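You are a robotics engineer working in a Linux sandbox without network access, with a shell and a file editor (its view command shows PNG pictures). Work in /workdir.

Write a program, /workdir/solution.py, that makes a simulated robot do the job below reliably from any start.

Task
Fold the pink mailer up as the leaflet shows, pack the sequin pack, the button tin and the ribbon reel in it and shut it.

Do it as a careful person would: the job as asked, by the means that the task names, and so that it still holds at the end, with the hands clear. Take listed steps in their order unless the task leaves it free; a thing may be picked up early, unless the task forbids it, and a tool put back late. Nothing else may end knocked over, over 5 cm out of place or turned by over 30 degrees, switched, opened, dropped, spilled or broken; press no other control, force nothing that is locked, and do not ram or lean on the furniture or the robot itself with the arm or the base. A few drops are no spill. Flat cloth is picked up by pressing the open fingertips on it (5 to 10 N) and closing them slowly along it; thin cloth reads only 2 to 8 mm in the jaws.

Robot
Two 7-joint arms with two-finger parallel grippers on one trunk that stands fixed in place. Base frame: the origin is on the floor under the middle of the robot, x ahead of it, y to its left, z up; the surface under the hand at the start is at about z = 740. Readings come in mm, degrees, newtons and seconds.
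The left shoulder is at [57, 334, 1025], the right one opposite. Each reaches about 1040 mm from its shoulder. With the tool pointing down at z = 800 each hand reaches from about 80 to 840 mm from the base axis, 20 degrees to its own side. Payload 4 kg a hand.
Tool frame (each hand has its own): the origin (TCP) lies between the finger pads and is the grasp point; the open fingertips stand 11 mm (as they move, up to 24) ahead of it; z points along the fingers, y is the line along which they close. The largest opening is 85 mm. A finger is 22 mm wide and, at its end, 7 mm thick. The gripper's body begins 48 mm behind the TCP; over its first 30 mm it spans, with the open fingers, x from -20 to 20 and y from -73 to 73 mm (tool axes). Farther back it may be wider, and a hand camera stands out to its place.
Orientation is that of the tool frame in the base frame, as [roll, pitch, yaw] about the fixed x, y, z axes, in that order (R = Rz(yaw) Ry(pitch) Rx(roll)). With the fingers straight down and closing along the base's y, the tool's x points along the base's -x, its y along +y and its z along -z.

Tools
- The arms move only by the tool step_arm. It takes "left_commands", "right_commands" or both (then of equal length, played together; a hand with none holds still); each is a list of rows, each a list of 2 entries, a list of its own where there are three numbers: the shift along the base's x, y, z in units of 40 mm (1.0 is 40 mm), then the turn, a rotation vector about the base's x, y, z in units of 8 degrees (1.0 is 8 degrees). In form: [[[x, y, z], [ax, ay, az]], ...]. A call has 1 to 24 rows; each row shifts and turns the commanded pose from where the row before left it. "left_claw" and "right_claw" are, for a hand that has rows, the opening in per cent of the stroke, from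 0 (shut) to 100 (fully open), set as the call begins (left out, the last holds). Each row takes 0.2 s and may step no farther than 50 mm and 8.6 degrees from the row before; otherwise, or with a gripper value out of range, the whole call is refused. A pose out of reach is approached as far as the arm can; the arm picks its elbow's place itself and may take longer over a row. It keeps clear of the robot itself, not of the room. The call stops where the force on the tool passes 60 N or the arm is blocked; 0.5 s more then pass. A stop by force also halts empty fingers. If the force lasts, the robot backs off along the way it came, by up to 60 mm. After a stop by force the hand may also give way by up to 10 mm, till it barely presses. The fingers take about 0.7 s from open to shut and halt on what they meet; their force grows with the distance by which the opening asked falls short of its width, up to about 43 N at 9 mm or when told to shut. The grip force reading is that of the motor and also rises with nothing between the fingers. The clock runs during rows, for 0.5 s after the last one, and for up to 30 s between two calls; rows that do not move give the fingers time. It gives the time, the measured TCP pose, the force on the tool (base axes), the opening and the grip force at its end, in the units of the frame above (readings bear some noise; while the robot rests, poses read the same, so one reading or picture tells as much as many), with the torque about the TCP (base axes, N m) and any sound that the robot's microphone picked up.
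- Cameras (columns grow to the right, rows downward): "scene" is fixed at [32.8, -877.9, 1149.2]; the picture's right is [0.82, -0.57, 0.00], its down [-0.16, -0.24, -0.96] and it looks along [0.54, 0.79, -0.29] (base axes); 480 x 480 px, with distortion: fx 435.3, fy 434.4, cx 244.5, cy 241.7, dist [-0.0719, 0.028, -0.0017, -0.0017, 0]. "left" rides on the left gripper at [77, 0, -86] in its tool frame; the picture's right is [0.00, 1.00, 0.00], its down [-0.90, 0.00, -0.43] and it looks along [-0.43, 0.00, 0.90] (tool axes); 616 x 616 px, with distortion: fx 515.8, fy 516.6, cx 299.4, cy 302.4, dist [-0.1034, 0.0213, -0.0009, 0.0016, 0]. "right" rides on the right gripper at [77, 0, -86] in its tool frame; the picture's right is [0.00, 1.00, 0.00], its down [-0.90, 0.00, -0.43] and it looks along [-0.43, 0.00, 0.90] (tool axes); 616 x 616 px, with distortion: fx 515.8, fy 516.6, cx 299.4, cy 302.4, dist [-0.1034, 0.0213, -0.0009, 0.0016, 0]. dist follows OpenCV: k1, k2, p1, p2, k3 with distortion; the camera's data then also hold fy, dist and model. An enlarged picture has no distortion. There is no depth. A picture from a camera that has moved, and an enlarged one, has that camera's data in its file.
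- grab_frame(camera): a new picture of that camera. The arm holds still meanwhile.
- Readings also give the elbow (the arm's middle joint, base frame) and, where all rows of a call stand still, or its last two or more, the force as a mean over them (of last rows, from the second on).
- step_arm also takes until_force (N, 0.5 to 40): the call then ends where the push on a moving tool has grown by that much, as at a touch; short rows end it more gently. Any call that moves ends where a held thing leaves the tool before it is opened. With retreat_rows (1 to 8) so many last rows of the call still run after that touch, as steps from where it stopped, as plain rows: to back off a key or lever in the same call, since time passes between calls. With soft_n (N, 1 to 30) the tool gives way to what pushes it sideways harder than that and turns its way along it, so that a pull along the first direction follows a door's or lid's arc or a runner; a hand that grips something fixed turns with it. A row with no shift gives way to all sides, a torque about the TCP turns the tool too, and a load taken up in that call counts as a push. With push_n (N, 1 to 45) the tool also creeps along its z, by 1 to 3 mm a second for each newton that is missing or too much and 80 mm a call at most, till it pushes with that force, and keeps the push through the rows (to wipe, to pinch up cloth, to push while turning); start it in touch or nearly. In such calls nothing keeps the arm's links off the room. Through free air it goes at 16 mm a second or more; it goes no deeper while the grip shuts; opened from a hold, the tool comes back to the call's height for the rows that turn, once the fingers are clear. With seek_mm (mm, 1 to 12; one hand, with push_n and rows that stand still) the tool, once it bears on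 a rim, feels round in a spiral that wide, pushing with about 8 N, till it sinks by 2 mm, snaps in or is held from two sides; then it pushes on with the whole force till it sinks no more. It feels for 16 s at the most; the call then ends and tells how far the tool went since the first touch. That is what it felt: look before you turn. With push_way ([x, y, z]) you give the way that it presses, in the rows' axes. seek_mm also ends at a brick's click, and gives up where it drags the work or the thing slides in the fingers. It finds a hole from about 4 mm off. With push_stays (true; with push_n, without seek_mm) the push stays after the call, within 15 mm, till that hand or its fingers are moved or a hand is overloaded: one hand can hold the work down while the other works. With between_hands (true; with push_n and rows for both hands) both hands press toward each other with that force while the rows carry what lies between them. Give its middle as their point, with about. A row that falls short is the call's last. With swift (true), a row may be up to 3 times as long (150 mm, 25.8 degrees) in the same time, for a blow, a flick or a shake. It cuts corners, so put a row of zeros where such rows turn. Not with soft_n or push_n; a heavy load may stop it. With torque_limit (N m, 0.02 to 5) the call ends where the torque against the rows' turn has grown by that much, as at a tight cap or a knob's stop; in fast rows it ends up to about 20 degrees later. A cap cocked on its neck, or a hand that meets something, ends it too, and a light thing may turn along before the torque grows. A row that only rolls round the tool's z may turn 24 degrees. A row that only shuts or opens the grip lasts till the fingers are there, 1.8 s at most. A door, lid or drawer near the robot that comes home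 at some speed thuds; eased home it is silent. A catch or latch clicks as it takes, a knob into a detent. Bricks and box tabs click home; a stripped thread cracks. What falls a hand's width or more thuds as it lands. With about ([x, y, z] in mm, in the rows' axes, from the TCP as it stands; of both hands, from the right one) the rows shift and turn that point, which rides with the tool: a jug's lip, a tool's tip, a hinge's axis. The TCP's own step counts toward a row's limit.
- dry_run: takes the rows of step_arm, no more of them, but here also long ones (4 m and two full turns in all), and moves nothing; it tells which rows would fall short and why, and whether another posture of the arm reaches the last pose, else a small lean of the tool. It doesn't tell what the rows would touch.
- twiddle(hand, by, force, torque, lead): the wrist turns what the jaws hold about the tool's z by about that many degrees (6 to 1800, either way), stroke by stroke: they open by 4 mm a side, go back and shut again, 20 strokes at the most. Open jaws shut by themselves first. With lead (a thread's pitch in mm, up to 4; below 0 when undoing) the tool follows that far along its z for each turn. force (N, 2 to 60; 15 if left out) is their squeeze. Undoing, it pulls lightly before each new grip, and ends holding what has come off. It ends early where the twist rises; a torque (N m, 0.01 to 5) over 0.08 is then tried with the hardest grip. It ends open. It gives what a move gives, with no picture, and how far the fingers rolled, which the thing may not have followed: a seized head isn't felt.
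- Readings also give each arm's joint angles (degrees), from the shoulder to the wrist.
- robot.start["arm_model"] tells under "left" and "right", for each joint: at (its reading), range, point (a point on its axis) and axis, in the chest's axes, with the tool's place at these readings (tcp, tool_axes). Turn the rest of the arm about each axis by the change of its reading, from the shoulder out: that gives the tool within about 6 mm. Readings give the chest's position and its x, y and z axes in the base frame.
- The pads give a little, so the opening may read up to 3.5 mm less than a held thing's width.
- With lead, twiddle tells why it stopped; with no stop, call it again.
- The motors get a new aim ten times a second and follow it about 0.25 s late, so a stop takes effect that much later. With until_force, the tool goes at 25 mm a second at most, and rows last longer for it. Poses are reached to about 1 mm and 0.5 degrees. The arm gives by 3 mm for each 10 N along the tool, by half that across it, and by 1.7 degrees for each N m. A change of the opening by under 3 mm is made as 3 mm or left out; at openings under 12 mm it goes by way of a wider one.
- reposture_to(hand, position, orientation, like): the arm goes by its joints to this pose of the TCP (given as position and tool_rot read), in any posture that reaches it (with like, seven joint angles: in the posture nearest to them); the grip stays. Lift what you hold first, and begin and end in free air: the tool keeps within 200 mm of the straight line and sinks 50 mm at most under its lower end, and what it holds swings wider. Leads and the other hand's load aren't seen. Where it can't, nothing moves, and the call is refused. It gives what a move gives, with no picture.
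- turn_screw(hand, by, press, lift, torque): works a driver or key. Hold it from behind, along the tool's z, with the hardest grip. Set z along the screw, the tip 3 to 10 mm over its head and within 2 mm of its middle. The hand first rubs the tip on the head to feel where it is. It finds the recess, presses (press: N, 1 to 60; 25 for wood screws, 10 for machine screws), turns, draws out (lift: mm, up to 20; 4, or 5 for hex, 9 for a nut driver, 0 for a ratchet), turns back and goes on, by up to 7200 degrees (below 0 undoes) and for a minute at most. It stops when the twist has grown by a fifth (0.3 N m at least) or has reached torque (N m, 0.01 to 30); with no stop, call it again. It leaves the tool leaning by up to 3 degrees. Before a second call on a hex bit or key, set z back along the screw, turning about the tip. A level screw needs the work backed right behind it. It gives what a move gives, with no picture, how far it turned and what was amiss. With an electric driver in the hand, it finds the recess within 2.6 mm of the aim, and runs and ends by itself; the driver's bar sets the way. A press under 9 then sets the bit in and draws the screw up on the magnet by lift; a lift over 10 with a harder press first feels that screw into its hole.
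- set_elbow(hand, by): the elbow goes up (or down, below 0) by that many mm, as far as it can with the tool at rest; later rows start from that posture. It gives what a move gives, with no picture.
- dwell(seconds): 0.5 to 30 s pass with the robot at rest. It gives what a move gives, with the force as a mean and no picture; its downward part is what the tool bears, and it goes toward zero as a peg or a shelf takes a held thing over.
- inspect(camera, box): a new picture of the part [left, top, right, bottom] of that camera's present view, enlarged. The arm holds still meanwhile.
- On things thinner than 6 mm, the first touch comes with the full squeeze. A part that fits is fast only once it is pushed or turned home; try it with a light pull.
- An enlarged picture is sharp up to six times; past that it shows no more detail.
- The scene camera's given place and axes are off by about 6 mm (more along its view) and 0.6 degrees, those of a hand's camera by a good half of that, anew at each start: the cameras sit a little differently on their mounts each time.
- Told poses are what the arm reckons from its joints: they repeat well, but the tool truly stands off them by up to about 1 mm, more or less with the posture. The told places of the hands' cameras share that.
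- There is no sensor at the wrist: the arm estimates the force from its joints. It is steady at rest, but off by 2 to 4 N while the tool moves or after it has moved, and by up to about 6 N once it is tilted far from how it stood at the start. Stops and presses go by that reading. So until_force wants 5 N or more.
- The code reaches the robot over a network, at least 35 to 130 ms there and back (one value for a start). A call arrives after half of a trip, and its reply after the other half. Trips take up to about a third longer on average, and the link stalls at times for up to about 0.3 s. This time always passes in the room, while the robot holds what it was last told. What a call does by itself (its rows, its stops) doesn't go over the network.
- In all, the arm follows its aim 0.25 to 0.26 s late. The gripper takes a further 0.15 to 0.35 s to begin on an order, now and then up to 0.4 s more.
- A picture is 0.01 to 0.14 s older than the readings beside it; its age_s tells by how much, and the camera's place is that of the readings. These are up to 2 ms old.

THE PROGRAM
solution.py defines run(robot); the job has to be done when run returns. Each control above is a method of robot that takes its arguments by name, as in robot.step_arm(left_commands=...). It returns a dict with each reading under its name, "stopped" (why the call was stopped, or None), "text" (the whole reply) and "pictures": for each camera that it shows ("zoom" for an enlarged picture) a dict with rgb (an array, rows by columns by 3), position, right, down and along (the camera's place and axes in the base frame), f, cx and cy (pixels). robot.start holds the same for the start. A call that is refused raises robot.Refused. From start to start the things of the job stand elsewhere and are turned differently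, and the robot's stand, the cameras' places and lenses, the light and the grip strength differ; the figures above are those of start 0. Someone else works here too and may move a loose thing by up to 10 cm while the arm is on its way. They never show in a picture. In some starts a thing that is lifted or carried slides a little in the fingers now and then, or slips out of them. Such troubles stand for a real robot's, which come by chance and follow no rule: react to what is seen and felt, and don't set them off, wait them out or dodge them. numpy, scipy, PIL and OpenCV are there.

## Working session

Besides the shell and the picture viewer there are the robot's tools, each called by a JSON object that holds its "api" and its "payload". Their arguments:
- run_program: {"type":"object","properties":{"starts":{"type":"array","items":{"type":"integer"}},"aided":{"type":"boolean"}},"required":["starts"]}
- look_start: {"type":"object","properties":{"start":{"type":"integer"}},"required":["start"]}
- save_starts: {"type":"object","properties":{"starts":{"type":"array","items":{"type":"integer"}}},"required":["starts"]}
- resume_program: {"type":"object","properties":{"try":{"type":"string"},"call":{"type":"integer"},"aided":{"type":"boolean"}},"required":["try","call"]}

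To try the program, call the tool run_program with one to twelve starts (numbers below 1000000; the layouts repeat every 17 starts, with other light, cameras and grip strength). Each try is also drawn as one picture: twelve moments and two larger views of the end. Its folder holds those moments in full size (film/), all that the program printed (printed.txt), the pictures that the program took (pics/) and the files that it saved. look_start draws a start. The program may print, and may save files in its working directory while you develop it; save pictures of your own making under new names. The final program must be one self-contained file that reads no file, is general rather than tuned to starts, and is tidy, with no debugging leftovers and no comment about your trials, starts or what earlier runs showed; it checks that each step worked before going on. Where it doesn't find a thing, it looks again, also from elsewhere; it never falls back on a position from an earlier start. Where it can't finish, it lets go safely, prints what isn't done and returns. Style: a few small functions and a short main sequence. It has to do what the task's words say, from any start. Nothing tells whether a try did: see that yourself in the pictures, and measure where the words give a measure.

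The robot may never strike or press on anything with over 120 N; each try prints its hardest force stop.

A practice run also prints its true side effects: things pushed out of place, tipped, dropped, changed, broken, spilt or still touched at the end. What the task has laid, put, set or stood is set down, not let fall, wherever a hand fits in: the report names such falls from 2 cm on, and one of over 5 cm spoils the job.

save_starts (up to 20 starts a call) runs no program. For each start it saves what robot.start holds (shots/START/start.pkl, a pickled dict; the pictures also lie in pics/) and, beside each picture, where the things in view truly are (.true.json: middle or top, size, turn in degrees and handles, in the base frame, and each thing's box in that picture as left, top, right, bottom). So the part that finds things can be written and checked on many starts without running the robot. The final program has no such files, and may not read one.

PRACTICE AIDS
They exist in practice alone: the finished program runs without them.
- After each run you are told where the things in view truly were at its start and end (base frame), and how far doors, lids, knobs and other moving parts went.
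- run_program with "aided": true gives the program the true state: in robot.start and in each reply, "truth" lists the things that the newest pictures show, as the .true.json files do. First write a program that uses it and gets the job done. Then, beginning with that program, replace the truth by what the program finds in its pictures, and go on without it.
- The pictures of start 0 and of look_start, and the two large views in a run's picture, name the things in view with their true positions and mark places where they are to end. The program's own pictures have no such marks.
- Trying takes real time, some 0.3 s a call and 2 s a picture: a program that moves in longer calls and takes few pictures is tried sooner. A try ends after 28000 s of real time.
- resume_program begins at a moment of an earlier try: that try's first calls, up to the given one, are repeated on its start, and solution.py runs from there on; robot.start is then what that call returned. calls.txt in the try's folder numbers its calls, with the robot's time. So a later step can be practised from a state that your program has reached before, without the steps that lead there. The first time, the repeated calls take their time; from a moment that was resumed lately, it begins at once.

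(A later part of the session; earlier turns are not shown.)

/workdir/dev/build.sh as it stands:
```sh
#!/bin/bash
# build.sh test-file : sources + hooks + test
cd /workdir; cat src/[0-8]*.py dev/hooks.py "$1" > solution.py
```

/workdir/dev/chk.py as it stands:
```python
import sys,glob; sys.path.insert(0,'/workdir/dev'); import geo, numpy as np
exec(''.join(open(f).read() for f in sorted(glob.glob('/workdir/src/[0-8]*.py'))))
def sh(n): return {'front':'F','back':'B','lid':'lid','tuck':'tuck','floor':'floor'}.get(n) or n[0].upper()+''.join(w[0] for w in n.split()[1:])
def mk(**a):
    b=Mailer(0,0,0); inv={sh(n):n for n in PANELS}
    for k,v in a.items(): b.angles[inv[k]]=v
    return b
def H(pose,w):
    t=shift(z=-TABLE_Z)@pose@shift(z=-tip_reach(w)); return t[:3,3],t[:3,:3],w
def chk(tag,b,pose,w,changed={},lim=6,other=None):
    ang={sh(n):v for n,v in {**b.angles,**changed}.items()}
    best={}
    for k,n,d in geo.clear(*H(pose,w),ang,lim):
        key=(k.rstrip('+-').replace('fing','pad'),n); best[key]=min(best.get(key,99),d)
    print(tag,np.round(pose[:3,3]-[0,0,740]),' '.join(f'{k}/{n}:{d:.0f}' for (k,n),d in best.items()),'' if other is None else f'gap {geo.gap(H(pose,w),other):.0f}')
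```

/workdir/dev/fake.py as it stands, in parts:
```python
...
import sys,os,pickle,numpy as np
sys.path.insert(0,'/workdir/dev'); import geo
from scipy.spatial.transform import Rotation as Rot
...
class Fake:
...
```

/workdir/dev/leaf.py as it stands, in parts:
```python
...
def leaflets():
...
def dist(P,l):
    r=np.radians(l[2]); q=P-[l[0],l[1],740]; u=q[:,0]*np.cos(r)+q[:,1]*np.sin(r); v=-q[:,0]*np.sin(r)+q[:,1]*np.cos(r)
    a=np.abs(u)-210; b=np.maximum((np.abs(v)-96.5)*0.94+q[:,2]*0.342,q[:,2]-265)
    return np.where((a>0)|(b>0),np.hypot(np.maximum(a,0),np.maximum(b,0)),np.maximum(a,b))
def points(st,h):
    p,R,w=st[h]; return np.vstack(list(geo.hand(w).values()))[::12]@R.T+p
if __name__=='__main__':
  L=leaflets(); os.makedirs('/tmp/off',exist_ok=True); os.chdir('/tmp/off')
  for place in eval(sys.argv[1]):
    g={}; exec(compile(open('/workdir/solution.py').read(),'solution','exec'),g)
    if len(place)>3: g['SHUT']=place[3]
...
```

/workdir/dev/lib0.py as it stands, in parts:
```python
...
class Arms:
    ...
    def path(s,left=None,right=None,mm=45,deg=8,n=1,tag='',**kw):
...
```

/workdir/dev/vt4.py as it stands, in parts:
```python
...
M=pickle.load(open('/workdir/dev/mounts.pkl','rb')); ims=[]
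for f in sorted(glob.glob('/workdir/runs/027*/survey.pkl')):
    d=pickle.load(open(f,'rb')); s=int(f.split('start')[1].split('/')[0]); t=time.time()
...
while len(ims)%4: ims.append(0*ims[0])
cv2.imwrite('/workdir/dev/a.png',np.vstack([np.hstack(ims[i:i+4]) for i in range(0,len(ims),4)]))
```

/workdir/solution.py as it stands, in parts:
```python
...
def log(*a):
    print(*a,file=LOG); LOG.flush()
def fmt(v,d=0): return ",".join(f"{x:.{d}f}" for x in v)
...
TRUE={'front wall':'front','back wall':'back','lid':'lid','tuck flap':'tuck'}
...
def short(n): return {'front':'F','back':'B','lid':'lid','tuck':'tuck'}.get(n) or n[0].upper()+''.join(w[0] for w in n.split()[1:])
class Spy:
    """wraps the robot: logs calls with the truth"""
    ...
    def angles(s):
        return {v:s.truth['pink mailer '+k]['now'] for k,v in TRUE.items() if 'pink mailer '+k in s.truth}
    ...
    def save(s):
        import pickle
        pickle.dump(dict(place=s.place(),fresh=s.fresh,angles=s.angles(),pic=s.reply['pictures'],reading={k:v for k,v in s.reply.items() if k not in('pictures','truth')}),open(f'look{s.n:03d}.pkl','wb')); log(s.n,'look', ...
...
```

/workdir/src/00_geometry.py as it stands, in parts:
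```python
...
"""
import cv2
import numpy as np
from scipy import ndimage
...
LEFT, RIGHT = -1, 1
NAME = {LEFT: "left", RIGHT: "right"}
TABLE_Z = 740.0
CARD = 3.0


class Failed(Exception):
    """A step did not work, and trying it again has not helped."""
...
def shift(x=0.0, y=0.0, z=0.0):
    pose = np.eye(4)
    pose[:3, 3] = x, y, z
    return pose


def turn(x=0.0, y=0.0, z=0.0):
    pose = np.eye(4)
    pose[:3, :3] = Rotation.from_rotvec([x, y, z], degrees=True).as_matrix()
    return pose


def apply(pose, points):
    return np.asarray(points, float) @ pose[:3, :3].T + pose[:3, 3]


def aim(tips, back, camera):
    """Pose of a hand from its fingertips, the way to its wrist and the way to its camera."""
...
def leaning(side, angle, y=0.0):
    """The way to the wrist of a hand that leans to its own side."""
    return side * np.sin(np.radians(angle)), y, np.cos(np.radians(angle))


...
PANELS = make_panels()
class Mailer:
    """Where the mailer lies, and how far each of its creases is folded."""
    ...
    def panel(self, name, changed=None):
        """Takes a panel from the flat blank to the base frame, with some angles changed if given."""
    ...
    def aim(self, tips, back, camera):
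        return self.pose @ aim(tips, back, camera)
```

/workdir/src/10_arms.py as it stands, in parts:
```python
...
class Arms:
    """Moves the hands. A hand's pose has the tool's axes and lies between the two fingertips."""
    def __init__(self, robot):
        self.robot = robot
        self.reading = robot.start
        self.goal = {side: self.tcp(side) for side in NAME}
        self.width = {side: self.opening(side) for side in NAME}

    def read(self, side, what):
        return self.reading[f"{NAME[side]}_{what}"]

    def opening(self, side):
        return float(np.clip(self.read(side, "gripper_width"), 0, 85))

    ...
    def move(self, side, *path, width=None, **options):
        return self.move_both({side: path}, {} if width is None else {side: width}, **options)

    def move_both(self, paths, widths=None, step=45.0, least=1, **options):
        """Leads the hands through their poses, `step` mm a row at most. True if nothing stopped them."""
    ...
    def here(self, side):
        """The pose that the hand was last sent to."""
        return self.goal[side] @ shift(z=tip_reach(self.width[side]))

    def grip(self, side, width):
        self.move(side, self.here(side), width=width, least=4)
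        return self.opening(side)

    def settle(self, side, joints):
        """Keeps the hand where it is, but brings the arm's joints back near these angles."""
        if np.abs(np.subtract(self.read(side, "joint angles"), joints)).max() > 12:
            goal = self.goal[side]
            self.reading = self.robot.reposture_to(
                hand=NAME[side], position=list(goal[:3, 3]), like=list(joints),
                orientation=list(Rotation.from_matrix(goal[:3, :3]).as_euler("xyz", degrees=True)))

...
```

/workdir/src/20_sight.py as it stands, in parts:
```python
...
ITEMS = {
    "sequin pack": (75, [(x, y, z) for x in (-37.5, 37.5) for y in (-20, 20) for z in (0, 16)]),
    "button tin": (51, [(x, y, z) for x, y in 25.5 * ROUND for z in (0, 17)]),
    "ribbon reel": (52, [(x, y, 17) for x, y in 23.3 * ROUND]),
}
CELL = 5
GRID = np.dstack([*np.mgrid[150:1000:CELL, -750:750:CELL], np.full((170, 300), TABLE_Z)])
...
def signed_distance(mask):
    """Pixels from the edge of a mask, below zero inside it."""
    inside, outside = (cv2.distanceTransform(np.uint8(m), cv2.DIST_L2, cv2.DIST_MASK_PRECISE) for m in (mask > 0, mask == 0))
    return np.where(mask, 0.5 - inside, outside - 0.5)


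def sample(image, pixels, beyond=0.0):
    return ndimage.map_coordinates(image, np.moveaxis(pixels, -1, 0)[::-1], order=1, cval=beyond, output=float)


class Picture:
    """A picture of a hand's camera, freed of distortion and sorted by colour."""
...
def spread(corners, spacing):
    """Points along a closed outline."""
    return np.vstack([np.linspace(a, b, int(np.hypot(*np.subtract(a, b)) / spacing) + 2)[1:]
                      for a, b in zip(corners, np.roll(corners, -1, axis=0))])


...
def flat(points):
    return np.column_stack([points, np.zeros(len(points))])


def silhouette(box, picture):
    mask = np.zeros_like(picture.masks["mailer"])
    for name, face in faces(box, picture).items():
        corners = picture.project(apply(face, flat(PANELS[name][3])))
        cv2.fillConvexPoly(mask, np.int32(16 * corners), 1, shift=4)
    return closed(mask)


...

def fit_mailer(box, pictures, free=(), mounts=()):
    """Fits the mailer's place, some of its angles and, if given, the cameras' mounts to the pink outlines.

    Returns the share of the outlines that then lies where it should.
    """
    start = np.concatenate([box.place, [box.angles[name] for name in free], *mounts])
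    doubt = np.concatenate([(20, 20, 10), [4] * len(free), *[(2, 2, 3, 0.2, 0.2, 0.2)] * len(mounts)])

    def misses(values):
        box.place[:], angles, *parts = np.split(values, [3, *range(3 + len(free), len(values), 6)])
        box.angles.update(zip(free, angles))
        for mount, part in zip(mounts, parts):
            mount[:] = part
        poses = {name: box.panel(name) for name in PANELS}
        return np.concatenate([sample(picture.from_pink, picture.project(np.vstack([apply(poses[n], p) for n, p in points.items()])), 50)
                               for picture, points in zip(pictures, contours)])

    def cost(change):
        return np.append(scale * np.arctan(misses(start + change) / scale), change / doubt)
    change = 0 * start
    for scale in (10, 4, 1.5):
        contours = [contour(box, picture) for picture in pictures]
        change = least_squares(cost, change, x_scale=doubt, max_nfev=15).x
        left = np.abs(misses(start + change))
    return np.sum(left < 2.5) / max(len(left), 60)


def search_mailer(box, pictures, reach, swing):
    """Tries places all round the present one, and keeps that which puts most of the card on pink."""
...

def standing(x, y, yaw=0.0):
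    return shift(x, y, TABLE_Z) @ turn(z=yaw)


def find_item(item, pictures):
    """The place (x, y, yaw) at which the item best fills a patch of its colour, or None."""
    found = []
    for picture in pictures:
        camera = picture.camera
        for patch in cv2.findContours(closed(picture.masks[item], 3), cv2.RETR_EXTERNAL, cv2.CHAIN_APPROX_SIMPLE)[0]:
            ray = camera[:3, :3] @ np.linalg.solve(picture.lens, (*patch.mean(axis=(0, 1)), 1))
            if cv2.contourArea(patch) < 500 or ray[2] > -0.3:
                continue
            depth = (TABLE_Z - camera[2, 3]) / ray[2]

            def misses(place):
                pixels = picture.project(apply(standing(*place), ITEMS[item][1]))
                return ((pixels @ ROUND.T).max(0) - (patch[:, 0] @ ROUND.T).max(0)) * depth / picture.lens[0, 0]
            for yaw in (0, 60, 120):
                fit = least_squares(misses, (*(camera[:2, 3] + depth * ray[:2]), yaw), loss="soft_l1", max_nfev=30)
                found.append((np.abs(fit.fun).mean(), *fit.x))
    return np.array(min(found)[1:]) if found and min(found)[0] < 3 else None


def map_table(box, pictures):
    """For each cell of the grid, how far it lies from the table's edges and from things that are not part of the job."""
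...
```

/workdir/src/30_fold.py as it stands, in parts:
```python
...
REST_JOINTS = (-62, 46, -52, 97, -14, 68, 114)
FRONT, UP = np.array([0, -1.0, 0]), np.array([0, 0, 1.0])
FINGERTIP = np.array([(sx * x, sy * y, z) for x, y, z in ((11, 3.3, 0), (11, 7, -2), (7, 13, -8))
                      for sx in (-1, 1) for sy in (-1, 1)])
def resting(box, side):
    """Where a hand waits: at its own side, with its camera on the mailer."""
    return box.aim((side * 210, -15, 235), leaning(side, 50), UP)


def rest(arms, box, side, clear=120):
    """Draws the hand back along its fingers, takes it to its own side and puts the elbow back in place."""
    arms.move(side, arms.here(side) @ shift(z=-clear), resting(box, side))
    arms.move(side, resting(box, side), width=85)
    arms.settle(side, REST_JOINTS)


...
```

```bash
cd /workdir && python - <<'E'
s=open('src/10_arms.py').read()
s=s.replace("""        self.width = {side: self.opening(side) for side in NAME}

""","""        self.width = {side: self.opening(side) for side in NAME}
        self.mounts = {side: np.zeros(6) for side in NAME}

    def picture(self, side):
        return Picture(self.robot.grab_frame(camera=NAME[side])["pictures"][NAME[side]], self.mounts[side])

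""")
open('src/10_arms.py','w').write(s)
s=open('src/20_sight.py').read()
s=s.replace('''

def standing(''','''

def scan_crease(box, picture, name):
    """Tries all angles of a crease, and keeps that which covers the pink best. Where many do, the expected one wins."""
    expected, scores = box.angles[name], {}
    for box.angles[name] in (expected, *range(-10, 121, 5)):
        scores[box.angles[name]] = np.sum(picture.votes * silhouette(box, picture)) - 6 * abs(box.angles[name] - expected)
    box.angles[name] = max(scores, key=scores.get)


def look(arms, box, side, *creases):
    """Finds the mailer again with the camera of a resting hand, and measures these creases."""
    free = list(dict.fromkeys([*creases, *(name for name in ("front", "back") if box.angles[name] > 45)]))
    for height in (0, 120, 220):
        if height:
            arms.move(side, shift(z=height) @ resting(box, side))
        picture, before = arms.picture(side), (box.place.copy(), dict(box.angles))
        for searching in (False, True):
            if searching:
                search_mailer(box, [picture], 140, 48)
            fit_mailer(box, [picture])
            for name in creases:
                scan_crease(box, picture, name)
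            if fit_mailer(box, [picture], free) > 0.7:
                return
            box.place[:], box.angles = before[0], dict(before[1])
    raise Failed("the mailer can't be made out")


def standing(''')
open('src/20_sight.py','w').write(s)
E
cat > src/25_room.py <<'E'


# ---------------------------------------------------------------- the table and the three things

SHOULDER = {LEFT: (57, 334), RIGHT: (57, -334)}
SURVEY_JOINTS = (-30, 18, -62, 82, 10, 89, 143)
# Balls (x, y, z, radius) that fill the open hand: fingers, knuckles, body, camera and wrist.
HAND = np.array([(0, -46, -8, 11), (0, 46, -8, 11), (0, -58, -42, 18), (0, 58, -42, 18), (-10, 0, -105, 46),
                 (80, 0, -112, 24), (40, 0, -160, 50), (0, 0, -230, 46)])


def overview(side, x=520, y=330, z=1170, lean=25, camera=UP):
    return aim((x, -side * y, z), (0, -side * np.tan(np.radians(lean)), 1), camera)


class Bench:
    """What the cameras show of the table: the mailer, the three things and the room that is free."""

    def __init__(self, arms):
        self.box, self.places, pictures = Mailer(520, 0, 0), {}, []
        for view in ((390, 165, 1130, 6, np.array([-1.0, 0, 0])), (), (500, 200, 990, 45)):
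            arms.move_both({side: [overview(side, *view)] for side in NAME}, dict.fromkeys(NAME, 85))
            for side in NAME:
                if not pictures:
                    arms.settle(side, SURVEY_JOINTS)
            pictures += [arms.picture(side) for side in NAME]
        search_mailer(self.box, pictures, 260, 180)
        fit_mailer(self.box, pictures)
        if fit_mailer(self.box, pictures, mounts=list(arms.mounts.values())) < 0.7:
            raise Failed("the flat mailer can't be made out")
        self.room = map_table(self.box, pictures)
        for item in ITEMS:
            self.places[item] = find_item(item, pictures)
            if self.places[item] is None:
                self.seek(arms, item)

    def room_at(self, points):
        return sample(self.room, (points[..., 1::-1] - GRID[0, 0, 1::-1]) / CELL, -50)

    def seek(self, arms, item):
        """Looks for an item from high up, at one place after another."""
        for x, y in ((520, 330), (400, 130), (600, 130), (400, 480)):
            for side in NAME:
                arms.move(side, shift(z=100) @ arms.here(side), overview(side, x, y), width=85)
                self.places[item] = find_item(item, [arms.picture(side)])
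                arms.move(side, overview(side))
                if self.places[item] is not None:
                    return
        raise Failed(f"the {item} can't be found")

    def clearance(self, pose, item):
        """How far the open hand stays from everything but this item."""
        solid = [apply(self.box.panel(name), flat(spread(panel[3], 15))) for name, panel in PANELS.items()]
        solid += [apply(standing(*place), ITEMS[other][1]) for other, place in self.places.items() if other != item]
        centres = apply(pose, HAND[:, :3])
        apart = np.linalg.norm(centres[:, None] - np.vstack(solid), axis=2).min(1)
        return np.min(np.minimum(apart, self.room_at(centres) + 0.35 * (centres[:, 2] - TABLE_Z)) - HAND[:, 3])


def over(x, y, yaw, z, tilt):
    """The hand over a place on the table. Its camera points toward yaw, and it leans that way by tilt."""
    return standing(x, y, yaw) @ shift(z=z) @ turn(y=tilt) @ aim((0, 0, 0), UP, np.array([1.0, 0, 0]))


def plan_grasp(bench, item, tilt):
    """The hand for an item, and the yaw at which that hand has most room."""
    x, y, yaw = bench.places[item]
    side = LEFT if y > 40 else RIGHT
    yaws = [(yaw - 90 - 170) % 180 + 170] if item == "sequin pack" else range(180, 321, 10)
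    if side == RIGHT:
        yaws = [(yaw - 90 - 10) % 180 + 10] if item == "sequin pack" else range(180, 39, -10)
    return side, max(yaws, key=lambda yaw: min(bench.clearance(over(x, y, yaw, 6, tilt), item), 20))


def pick_up(arms, bench, item, tilt):
    """Takes an item by its sides, after a look from close by. Returns the hand that holds it."""
    width = ITEMS[item][0]
    for _ in range(6):
        place = bench.places[item]
        side, yaw = plan_grasp(bench, item, tilt)
        arms.move(side, over(*place[:2], yaw, 150, tilt), over(*place[:2], yaw, 60, tilt), width=85)
        bench.places[item] = find_item(item, [arms.picture(side)])
        if bench.places[item] is None:
            bench.seek(arms, item)
        elif np.hypot(*(bench.places[item] - place)[:2]) < 12 and plan_grasp(bench, item, tilt)[0] == side:
            place, yaw = bench.places[item], plan_grasp(bench, item, tilt)[1]
            arms.move(side, over(*place[:2], yaw, 30, tilt))
            if arms.move(side, over(*place[:2], yaw, 7, tilt), step=12, until_force=12) and abs(arms.grip(side, width - 7) - width + 1) < 3.5:
                return side
            arms.grip(side, 85)
        arms.move(side, shift(z=110) @ arms.here(side))
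    raise Failed(f"the {item} can't be picked up")


def carry(arms, side, item, *path, **options):
    """Moves a hand that holds an item. True if it still has it at the end."""
    arms.move(side, *path, **options)
    return arms.opening(side) > ITEMS[item][0] - 5


def set_down(arms, side, item, pose):
    """Lowers an item till it stands, lets go and lifts the hand."""
    arms.move(side, shift(z=-5) @ pose, step=8, until_force=6)
    arms.grip(side, min(ITEMS[item][0] + 8, 85))
    arms.move(side, arms.here(side) @ shift(z=-30), step=15)


# ---------------------------------------------------------------- making room

MIDDLE = shift(0, 51)
HULL = flat([(side * x, y) for side in NAME for x, y in ((0, -135), (95, -121), (149, -105), (231, -53), (231, 53), (141, 211), (77, 290))[::side]])


def working_place(bench):
    """The place nearest to the best one for the arms at which the blank lies free, with its lid away from the robot."""
    places = sorted(np.mgrid[475:560:10, 115:200:10].reshape(2, -1).T, key=lambda place: np.hypot(*(place - (475, 115))))
    return np.array([*max(places, key=lambda place: min(bench.room_at(apply(standing(*place, -90), HULL)).min(), 15)), -90])


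def way_to(box, goal):
    """Poses of the blank on its way to a place. It slides clear of its neighbours before it turns much."""
    start, end = (pose @ MIDDLE for pose in (box.pose, standing(*goal)))
    angle = (goal[2] - box.place[2] + 180) % 360 - 180
    return [shift(*(end - start)[:3, 3] * min(1, 1.6 * part)) @ start @ turn(z=angle * part ** 1.5) @ np.linalg.inv(MIDDLE)
            for part in np.linspace(0, 1, int(np.linalg.norm((end - start)[:3, 3]) / 14 + abs(angle) / 5) + 2)]


def make_room(arms, bench, goal):
    """Sets those items aside that lie where the blank or the fingers have to go."""
    def distance_from(poses):
        covered = np.zeros(GRID.shape[:2], np.uint8)
        for pose in poses:
            cv2.fillPoly(covered, [np.int32((apply(pose, HULL)[:, 1::-1] - GRID[0, 0, 1::-1]) / CELL)], 1)
        return signed_distance(covered) * CELL
    aside = np.minimum(distance_from(way_to(bench.box, goal)) - 10, distance_from([standing(*goal)]) - 35)
    for item in ITEMS:
        radius = ITEMS[item][0] * 0.57
        for _ in range(4):
            away = np.linalg.norm(GRID[..., :2] - bench.places[item][:2], axis=2)
            if aside.flat[away.argmin()] > radius:
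                break
            side = pick_up(arms, bench, item, 0)
            margins = [aside - radius - 15, bench.room - radius - 20, 580 - np.linalg.norm(GRID[..., :2] - SHOULDER[side], axis=2), GRID[..., 0] - 320]
            margins += [np.linalg.norm(GRID[..., :2] - place[:2], axis=2) - 110 for other, place in bench.places.items() if other != item]
            x, y, _ = GRID.reshape(-1, 3)[np.argmax(np.minimum(np.min(margins, axis=0), 0) * 20 - away)]
            yaw = 180 - side * 45
            if carry(arms, side, item, shift(z=24) @ arms.here(side), over(x, y, yaw, 31, 0), over(x, y, yaw, 14, 0), step=30):
                set_down(arms, side, item, over(x, y, yaw, 7, 0))
                bench.places[item] = np.array([x, y, yaw + 90])
            else:
                bench.seek(arms, item)
            arms.move(side, shift(z=120) @ arms.here(side), width=85)


def in_notch(pose, side, notch, z, play):
    """The upright hand with its shut fingertips in a corner between an ear and a side flap."""
    hand = aim((0, 0, 0), UP, np.array([0, side, 0.0]))
    size = np.max(FINGERTIP[:8] @ hand[:3, :3].T @ pose[:3, :2], axis=0)
    return shift(*apply(pose, (*notch * ((149.5, 60.3) + size + play), z))) @ hand


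def slide_blank(arms, bench, goal):
    """Takes the blank between two fingertips in opposite corners, and leads it toward the goal as far as the arms can."""
    def within_reach(pose, notches):
        tips = {side: in_notch(pose, side, notches[side], 0, 0)[:3, 3] for side in NAME}
        return tips[LEFT][1] - tips[RIGHT][1] > 70 and all(
            bench.room_at(tip[None]) > 15 and 290 < np.hypot(*(tip[:2] - SHOULDER[side])) < 700 for side, tip in tips.items())
    grips = [{side: side * np.array(corner) for side in NAME} for corner in ((1, 1), (1, -1), (-1, 1), (-1, -1))]
    way, notches = max(((list(takewhile(lambda pose: within_reach(pose, grip), way_to(bench.box, goal))), grip) for grip in grips),
                       key=lambda stroke: len(stroke[0]))
    if len(way) < 2:
        raise Failed("the blank lies where the hands can't turn it")

    def paths(*stations):
        return {side: [in_notch(pose, side, notches[side], z, play) for pose, z, play in stations] for side in NAME}
    arms.move_both(paths((way[0], 150, 7), (way[0], 15, 7)), dict.fromkeys(NAME, 0))
    arms.move_both(paths((way[0], -1.5, 7), *[(pose, -1.5, 1.5) for pose in way], (way[-1], -1.5, 5)), step=20)
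    arms.move_both(paths((way[-1], 20, 5), (way[-1], 150, 5)))
    bench.box.place[:] = *way[-1][:2, 3], np.degrees(np.arctan2(way[-1][1, 0], way[-1][0, 0]))


def square_up(arms, bench, goal):
    """Brings the blank to the working place."""
    for _ in range(7):
        rest(arms, bench.box, LEFT, 0)
        look(arms, bench.box, LEFT)
        x, y, yaw = bench.box.place - goal
        if np.hypot(x, y) < 12 and abs((yaw + 180) % 360 - 180) < 4:
            return rest(arms, bench.box, RIGHT, 0)
        slide_blank(arms, bench, goal)
    raise Failed("the blank doesn't go to the working place")
E
python - <<'E'
s=open('/workdir/src/00_geometry.py').read()
s=s.replace('import cv2\n','from itertools import takewhile\n\nimport cv2\n').replace("CARD = 3.0\n","CARD = 3.0\nFRONT, UP = np.array([0, -1.0, 0]), np.array([0, 0, 1.0])\n")
open('/workdir/src/00_geometry.py','w').write(s)
s=open('/workdir/src/30_fold.py').read()
s=s.replace("FRONT, UP = np.array([0, -1.0, 0]), np.array([0, 0, 1.0])\n","")
s=s.replace("return box.aim((side * 210, -15, 235), leaning(side, 50), UP)","return standing(*box.place[:2], -90) @ aim((side * 210, -15, 235), leaning(side, 50), UP)")
open('/workdir/src/30_fold.py','w').write(s)
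E
cat > src/40_pack.py <<'E'


# ---------------------------------------------------------------- packing

# Where each item is set down in the tray, and how far the hand then leans away from the lid.
BERTHS = {"sequin pack": (0, 30, 18), "button tin": (-22, -19, 8), "ribbon reel": (22, -19, 8)}


def in_tray(box, x, y, z, tilt):
    return box.aim((x, y, z), (0, -np.tan(np.radians(tilt)), 1), FRONT)


def put_in(arms, bench, item):
    box, (x, y, tilt) = bench.box, BERTHS[item]
    side = pick_up(arms, bench, item, tilt)
    beside = in_tray(box, side * 215, -30, 31, tilt)
    lifted = shift(z=24) @ arms.here(side)
    turned = shift(*(lifted - beside)[:3, 3]) @ beside
    if not carry(arms, side, item, lifted, turned, beside, step=30):
        return side
    if carry(arms, side, item, shift(z=55) @ beside, in_tray(box, x, y - 12, 86, tilt), in_tray(box, x, y, 50, tilt), in_tray(box, x, y, 17, tilt), step=30):
        set_down(arms, side, item, in_tray(box, x, y, 10, tilt))
    return side


def nudge_tin(arms, box, side):
    """Pushes the tin toward the left wall, which the hand can't get near while it holds it."""
    x, y, tilt = BERTHS["button tin"]
    arms.move(side, in_tray(box, x + 40, y, 40, tilt), width=0, least=5)
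    arms.move(side, in_tray(box, x + 40, y, 9, tilt), in_tray(box, x + 2, y, 9, tilt), in_tray(box, x + 10, y, 12, tilt), step=10)


def leave_tray(arms, box, side):
    arms.move(side, arms.here(side) @ shift(z=-30), in_tray(box, side * 10, -25, 110, 15), in_tray(box, side * 200, -35, 170, 15))
    rest(arms, box, side, 0)
E
cat > dev/t7.py <<'E'
def tl(spy,box,tag):
    if 'pink mailer' in spy.fresh:
        e=box.place-spy.place(); e[2]=(e[2]+180)%360-180; A=spy.angles()
        log('  SEEN',tag,fmt(box.place),'err',fmt(e,1),*[f"{short(n)}={box.angles[n]:.0f}/{A[n]:.0f}" for n in A if 'pink mailer '+[k for k,v in TRUE.items() if v==n][0] in spy.fresh and abs(box.angles[n]-A[n])>4])
_look=look
def look(arms,box,side,*c):
    _look(arms,box,side,*c); tl(arms.robot,box,c); arms.robot.save()
def run(robot):
    spy=Spy(robot); arms=Arms(spy)
    bench=Bench(arms); box=spy.box=bench.box; tl(spy,box,'survey')
    goal=working_place(bench); log('goal',goal,bench.places)
    make_room(arms,bench,goal); log('STAGE room',spy.n,bench.places)
    square_up(arms,bench,goal); log('STAGE square',spy.n)
E
cat > dev/plan.py <<'E'
"""offline check of the room-making plan on recorded surveys, with the kinematic fake"""
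import sys,os,glob,pickle,re,numpy as np; sys.path.insert(0,'/workdir/dev'); import fake,leaf,geo,cv2
os.makedirs('/tmp/off',exist_ok=True); os.chdir('/tmp/off'); L=leaf.leaflets(); ims=[]
for f in sorted(glob.glob('/workdir/runs/027*/survey.pkl')):
    d=pickle.load(open(f,'rb')); s=int(f.split('start')[1].split('/')[0])
    g={}; exec(compile(open('/workdir/solution.py').read(),'solution','exec'),g)
    r=fake.Fake(s,None); V=iter(d['views']); r.grab_frame=lambda camera:{'pictures':{camera:next(V)['pic']},'text':''}
    spy=g['Spy'](r); spy.quiet=True; arms=g['Arms'](spy); bench=g['Bench'](arms); box=bench.box; goal=g['working_place'](bench)
    im=cv2.cvtColor(np.uint8(np.clip(bench.room*8,0,110)),cv2.COLOR_GRAY2BGR); im=cv2.resize(im,None,fx=2,fy=2); pr=lambda P:np.int32((np.atleast_2d(P)[:,1::-1]-(-750,150))/2.5)
    old={k:v.copy() for k,v in bench.places.items()}; way=g['way_to'](box,goal)
    for k,p in enumerate(way[::3]+way[-1:]): cv2.polylines(im,[pr(g['apply'](p,g['HULL']))],True,(255,255,255) if k==0 else (0,255,0) if p is way[-1] else (150,90,200),1)
    dl=min(leaf.dist(g['apply'](p,g['flat'](g['spread'](g['HULL'][:,:2],10))),L[s]).min() for p in way[2:])
    arms.picture=lambda side:None; g['find_item']=lambda item,p:bench.places[item]; g['look']=lambda *a:None
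    arms.grip=lambda side,w:(g['Arms'].grip(arms,side,w),w+6)[1]; g['carry']=lambda arms,side,item,*p,**o:(arms.move(side,*p,**o),True)[1]
    n=len(r.trace); t=r.t; g['make_room'](arms,bench,goal); t1=r.t; g['square_up'](arms,bench,goal)
    for k in old:
        cv2.circle(im,pr(old[k])[0].tolist(),10,(0,255,255),1); cv2.circle(im,pr(bench.places[k])[0].tolist(),10,(0,160,255),2)
    for st in r.trace[n:]:
        if st['fn']=='slide_blank':
            for h,c in (('left',(255,100,0)),('right',(0,0,255))):
                if st[h][0][2]<770: cv2.circle(im,pr(st[h][0])[0].tolist(),2,c,-1)
    dh=min((leaf.dist(leaf.points(st,'right'),L[s]).min(),st['fn']) for st in r.trace)
    notes={}
    for l in open('log.txt'):
        for k,v in re.findall(r'((?:left|right) \w+|gap)=(-?\d+)',l): notes[l.split()[1]+':'+k.replace(' ','')]=v
    print(s,goal,f'room {t1-t:.0f}s square {r.t-t1:.0f}s blank-leaflet {dl:.0f} hand-leaflet {dh[0]:.0f} {dh[1]}',*[f'{k}={v}' for k,v in notes.items() if 'fast' not in k])
    im=im[::-1,::-1].copy(); cv2.putText(im,str(s),(4,20),0,0.7,(255,255,255),2); ims.append(im[40:,40:-30])
while len(ims)%3: ims.append(0*ims[0])
cv2.imwrite('/workdir/dev/a.png',np.vstack([np.hstack(ims[i:i+3]) for i in range(0,len(ims),3)]))
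E
dev/build.sh dev/t7.py; python dev/plan.py
```

```text
0 [475 115 -90] room 27s square 17s blank-leaflet 49 hand-leaflet 58 slide_blankTraceback (most recent call last):
  File "/workdir/dev/plan.py", line 15, in <module>
    n=len(r.trace); t=r.t; g['make_room'](arms,bench,goal); t1=r.t; g['square_up'](arms,bench,goal)
                                                                    ~~~~~~~~~~~~~~^^^^^^^^^^^^^^^^^
  File "solution", line 595, in square_up
  File "solution", line 577, in slide_blank
Failed: the blank lies where the hands can't turn it
```

View /workdir/dev/a.png

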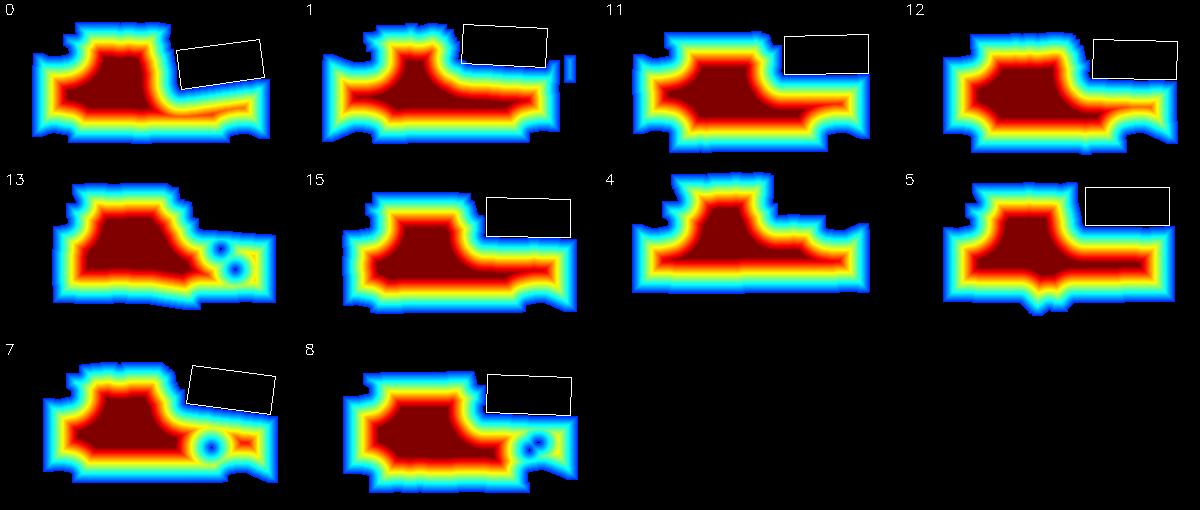

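```bash
cd /workdir && cat > /tmp/p1.py <<'E'
exec(open('/workdir/dev/chk.py').read())
import pickle
for s in (1,7,8,12):
    d=pickle.load(open(f'/workdir/runs/027_start{s}/survey.pkl','rb')); box=Mailer(*d['place']); way=way_to(box,(475,115,-90)); print(s,d['place'].round(),len(way))
    for c in ((1, 1), (1, -1), (-1, 1), (-1, -1)):
        print(' ',c,' | '.join(' '.join(','.join(f'{v:.0f}' for v in in_notch(p,sd,sd*np.array(c),0,0)[:2,3]) for sd in NAME) for p in way[::len(way)//5]))
E
python /tmp/p1.py
```

```text
1 [551.  77. 165.] 29
  (1, 1) 723,107 379,47 | 706,156 375,51 | 671,220 377,36 | 617,285 394,11 | 541,319 435,-21 | 455,305 499,-46
  (1, -1) 686,-34 416,188 | 689,13 393,194 | 690,77 358,179 | 682,154 329,143 | 650,222 326,76 | 590,265 364,-6
  (-1, 1) 416,188 686,-34 | 393,194 689,13 | 358,179 690,77 | 329,143 682,154 | 326,76 650,222 | 364,-6 590,265
  (-1, -1) 379,47 723,107 | 375,51 706,156 | 377,36 671,220 | 394,11 617,285 | 435,-21 541,319 | 499,-46 455,305
7 [597.  58. 128.] 37
  (1, 1) 754,-26 440,142 | 751,45 409,142 | 727,151 379,110 | 660,261 377,58 | 552,318 427,-16 | 424,288 527,-47
  (1, -1) 639,-115 555,231 | 656,-67 503,254 | 683,12 424,249 | 688,118 349,200 | 656,215 324,87 | 560,274 391,-33
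  (-1, 1) 555,231 639,-115 | 503,254 656,-67 | 424,249 683,12 | 349,200 688,118 | 324,87 656,215 | 391,-33 560,274
  (-1, -1) 440,142 754,-26 | 409,142 751,45 | 379,110 727,151 | 377,58 660,261 | 427,-16 552,318 | 527,-47 424,288
8 [564.  41.  11.] 24
  (1, 1) 422,-59 706,142 | 397,-34 702,128 | 361,10 698,98 | 331,74 684,57 | 325,152 651,10 | 358,229 597,-32
  (1, -1) 395,83 733,-1 | 388,109 711,-15 | 386,153 673,-44 | 398,204 617,-73 | 433,250 544,-88 | 492,275 464,-78
  (-1, 1) 733,-1 395,83 | 711,-15 388,109 | 673,-44 386,153 | 617,-73 398,204 | 544,-88 433,250 | 464,-78 492,275
  (-1, -1) 706,142 422,-59 | 702,128 397,-34 | 698,98 361,10 | 684,57 331,74 | 651,10 325,152 | 597,-32 358,229
12 [489.  87. 165.] 29
  (1, 1) 661,115 316,59 | 662,162 331,59 | 645,224 350,41 | 609,286 384,13 | 542,319 434,-21 | 456,305 498,-46
  (1, -1) 623,-25 354,199 | 644,19 349,202 | 663,81 332,184 | 673,154 320,145 | 650,222 326,76 | 590,265 364,-6
  (-1, 1) 354,199 623,-25 | 349,202 644,19 | 332,184 663,81 | 320,145 673,154 | 326,76 650,222 | 364,-6 590,265
  (-1, -1) 316,59 661,115 | 331,59 662,162 | 350,41 645,224 | 384,13 609,286 | 434,-21 542,319 | 498,-46 456,305
```

```bash
cd /workdir && python - <<'E'
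s=open('src/25_room.py').read()
old=s[s.index("def in_notch"):s.index("def slide_blank")]
s=s.replace(old,'''def in_notch(pose, side, notch, z, play):
    """The hand with its shut fingertips in a corner between an ear and a side flap. Far out, it leans toward the robot."""
    far = apply(pose, (*notch * NOTCH, 0))[0] - 500
    hand = aim((0, 0, 0), (-np.clip(far / 900, -0.15, 0.22), 0, 1), np.array([0, side, 0.0]))
    size = np.max(FINGERTIP[:8] @ hand[:3, :3].T @ pose[:3, :2] * -notch, axis=0)
    return shift(*apply(pose, (*notch * (NOTCH + size + play), z))) @ hand


''')
s=s.replace("MIDDLE = shift(0, 51)\n","MIDDLE = shift(0, 51)\nNOTCH = np.array([149.5, 60.3])\n")
old=s[s.index("        tips = {side: in_notch"):s.index("    grips = ")]
s=s.replace(old,'''        hands = {side: in_notch(pose, side, notches[side], 0, 0) for side in NAME}
        return hands[LEFT][1, 3] > hands[RIGHT][1, 3] - 30 and all(
            bench.room_at(hand[None, :3, 3]) > 15 and 300 < np.hypot(*(apply(hand, (0, 0, -330))[:2] - SHOULDER[side])) < 705
            for side, hand in hands.items())
''')
open('src/25_room.py','w').write(s)
E
dev/build.sh dev/t7.py; python dev/plan.py
```

```text
0 [475 115 -90] room 27s square 17s blank-leaflet 49 hand-leaflet 60 slide_blank
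1 [475 115 -90] room 0s square 25s blank-leaflet -17 hand-leaflet 106 slide_blank
11 [475 115 -90] room 12s square 20s blank-leaflet 56 hand-leaflet 117 slide_blank
12 [475 115 -90] room 14s square 24s blank-leaflet 56 hand-leaflet 125 <lambda> pick_up:leftj4=6 <lambda>:leftj4=7
13 [485 115 -90] room 13s square 22s blank-leaflet 11 hand-leaflet 168 slide_blank __init__:rightj7=1
15 [475 115 -90] room 13s square 20s blank-leaflet 32 hand-leaflet 54 slide_blank
4 [535 115 -90] room 28s square 22s blank-leaflet 29 hand-leaflet 15 pick_up
5 [475 115 -90] room 13s square 22s blank-leaflet 40 hand-leaflet 142 slide_blank __init__:rightj7=4
7 [475 115 -90] room 12s square 38s blank-leaflet 36 hand-leaflet 59 slide_blank
8 [475 115 -90] room 26s square 25s blank-leaflet 64 hand-leaflet 75 slide_blank
```

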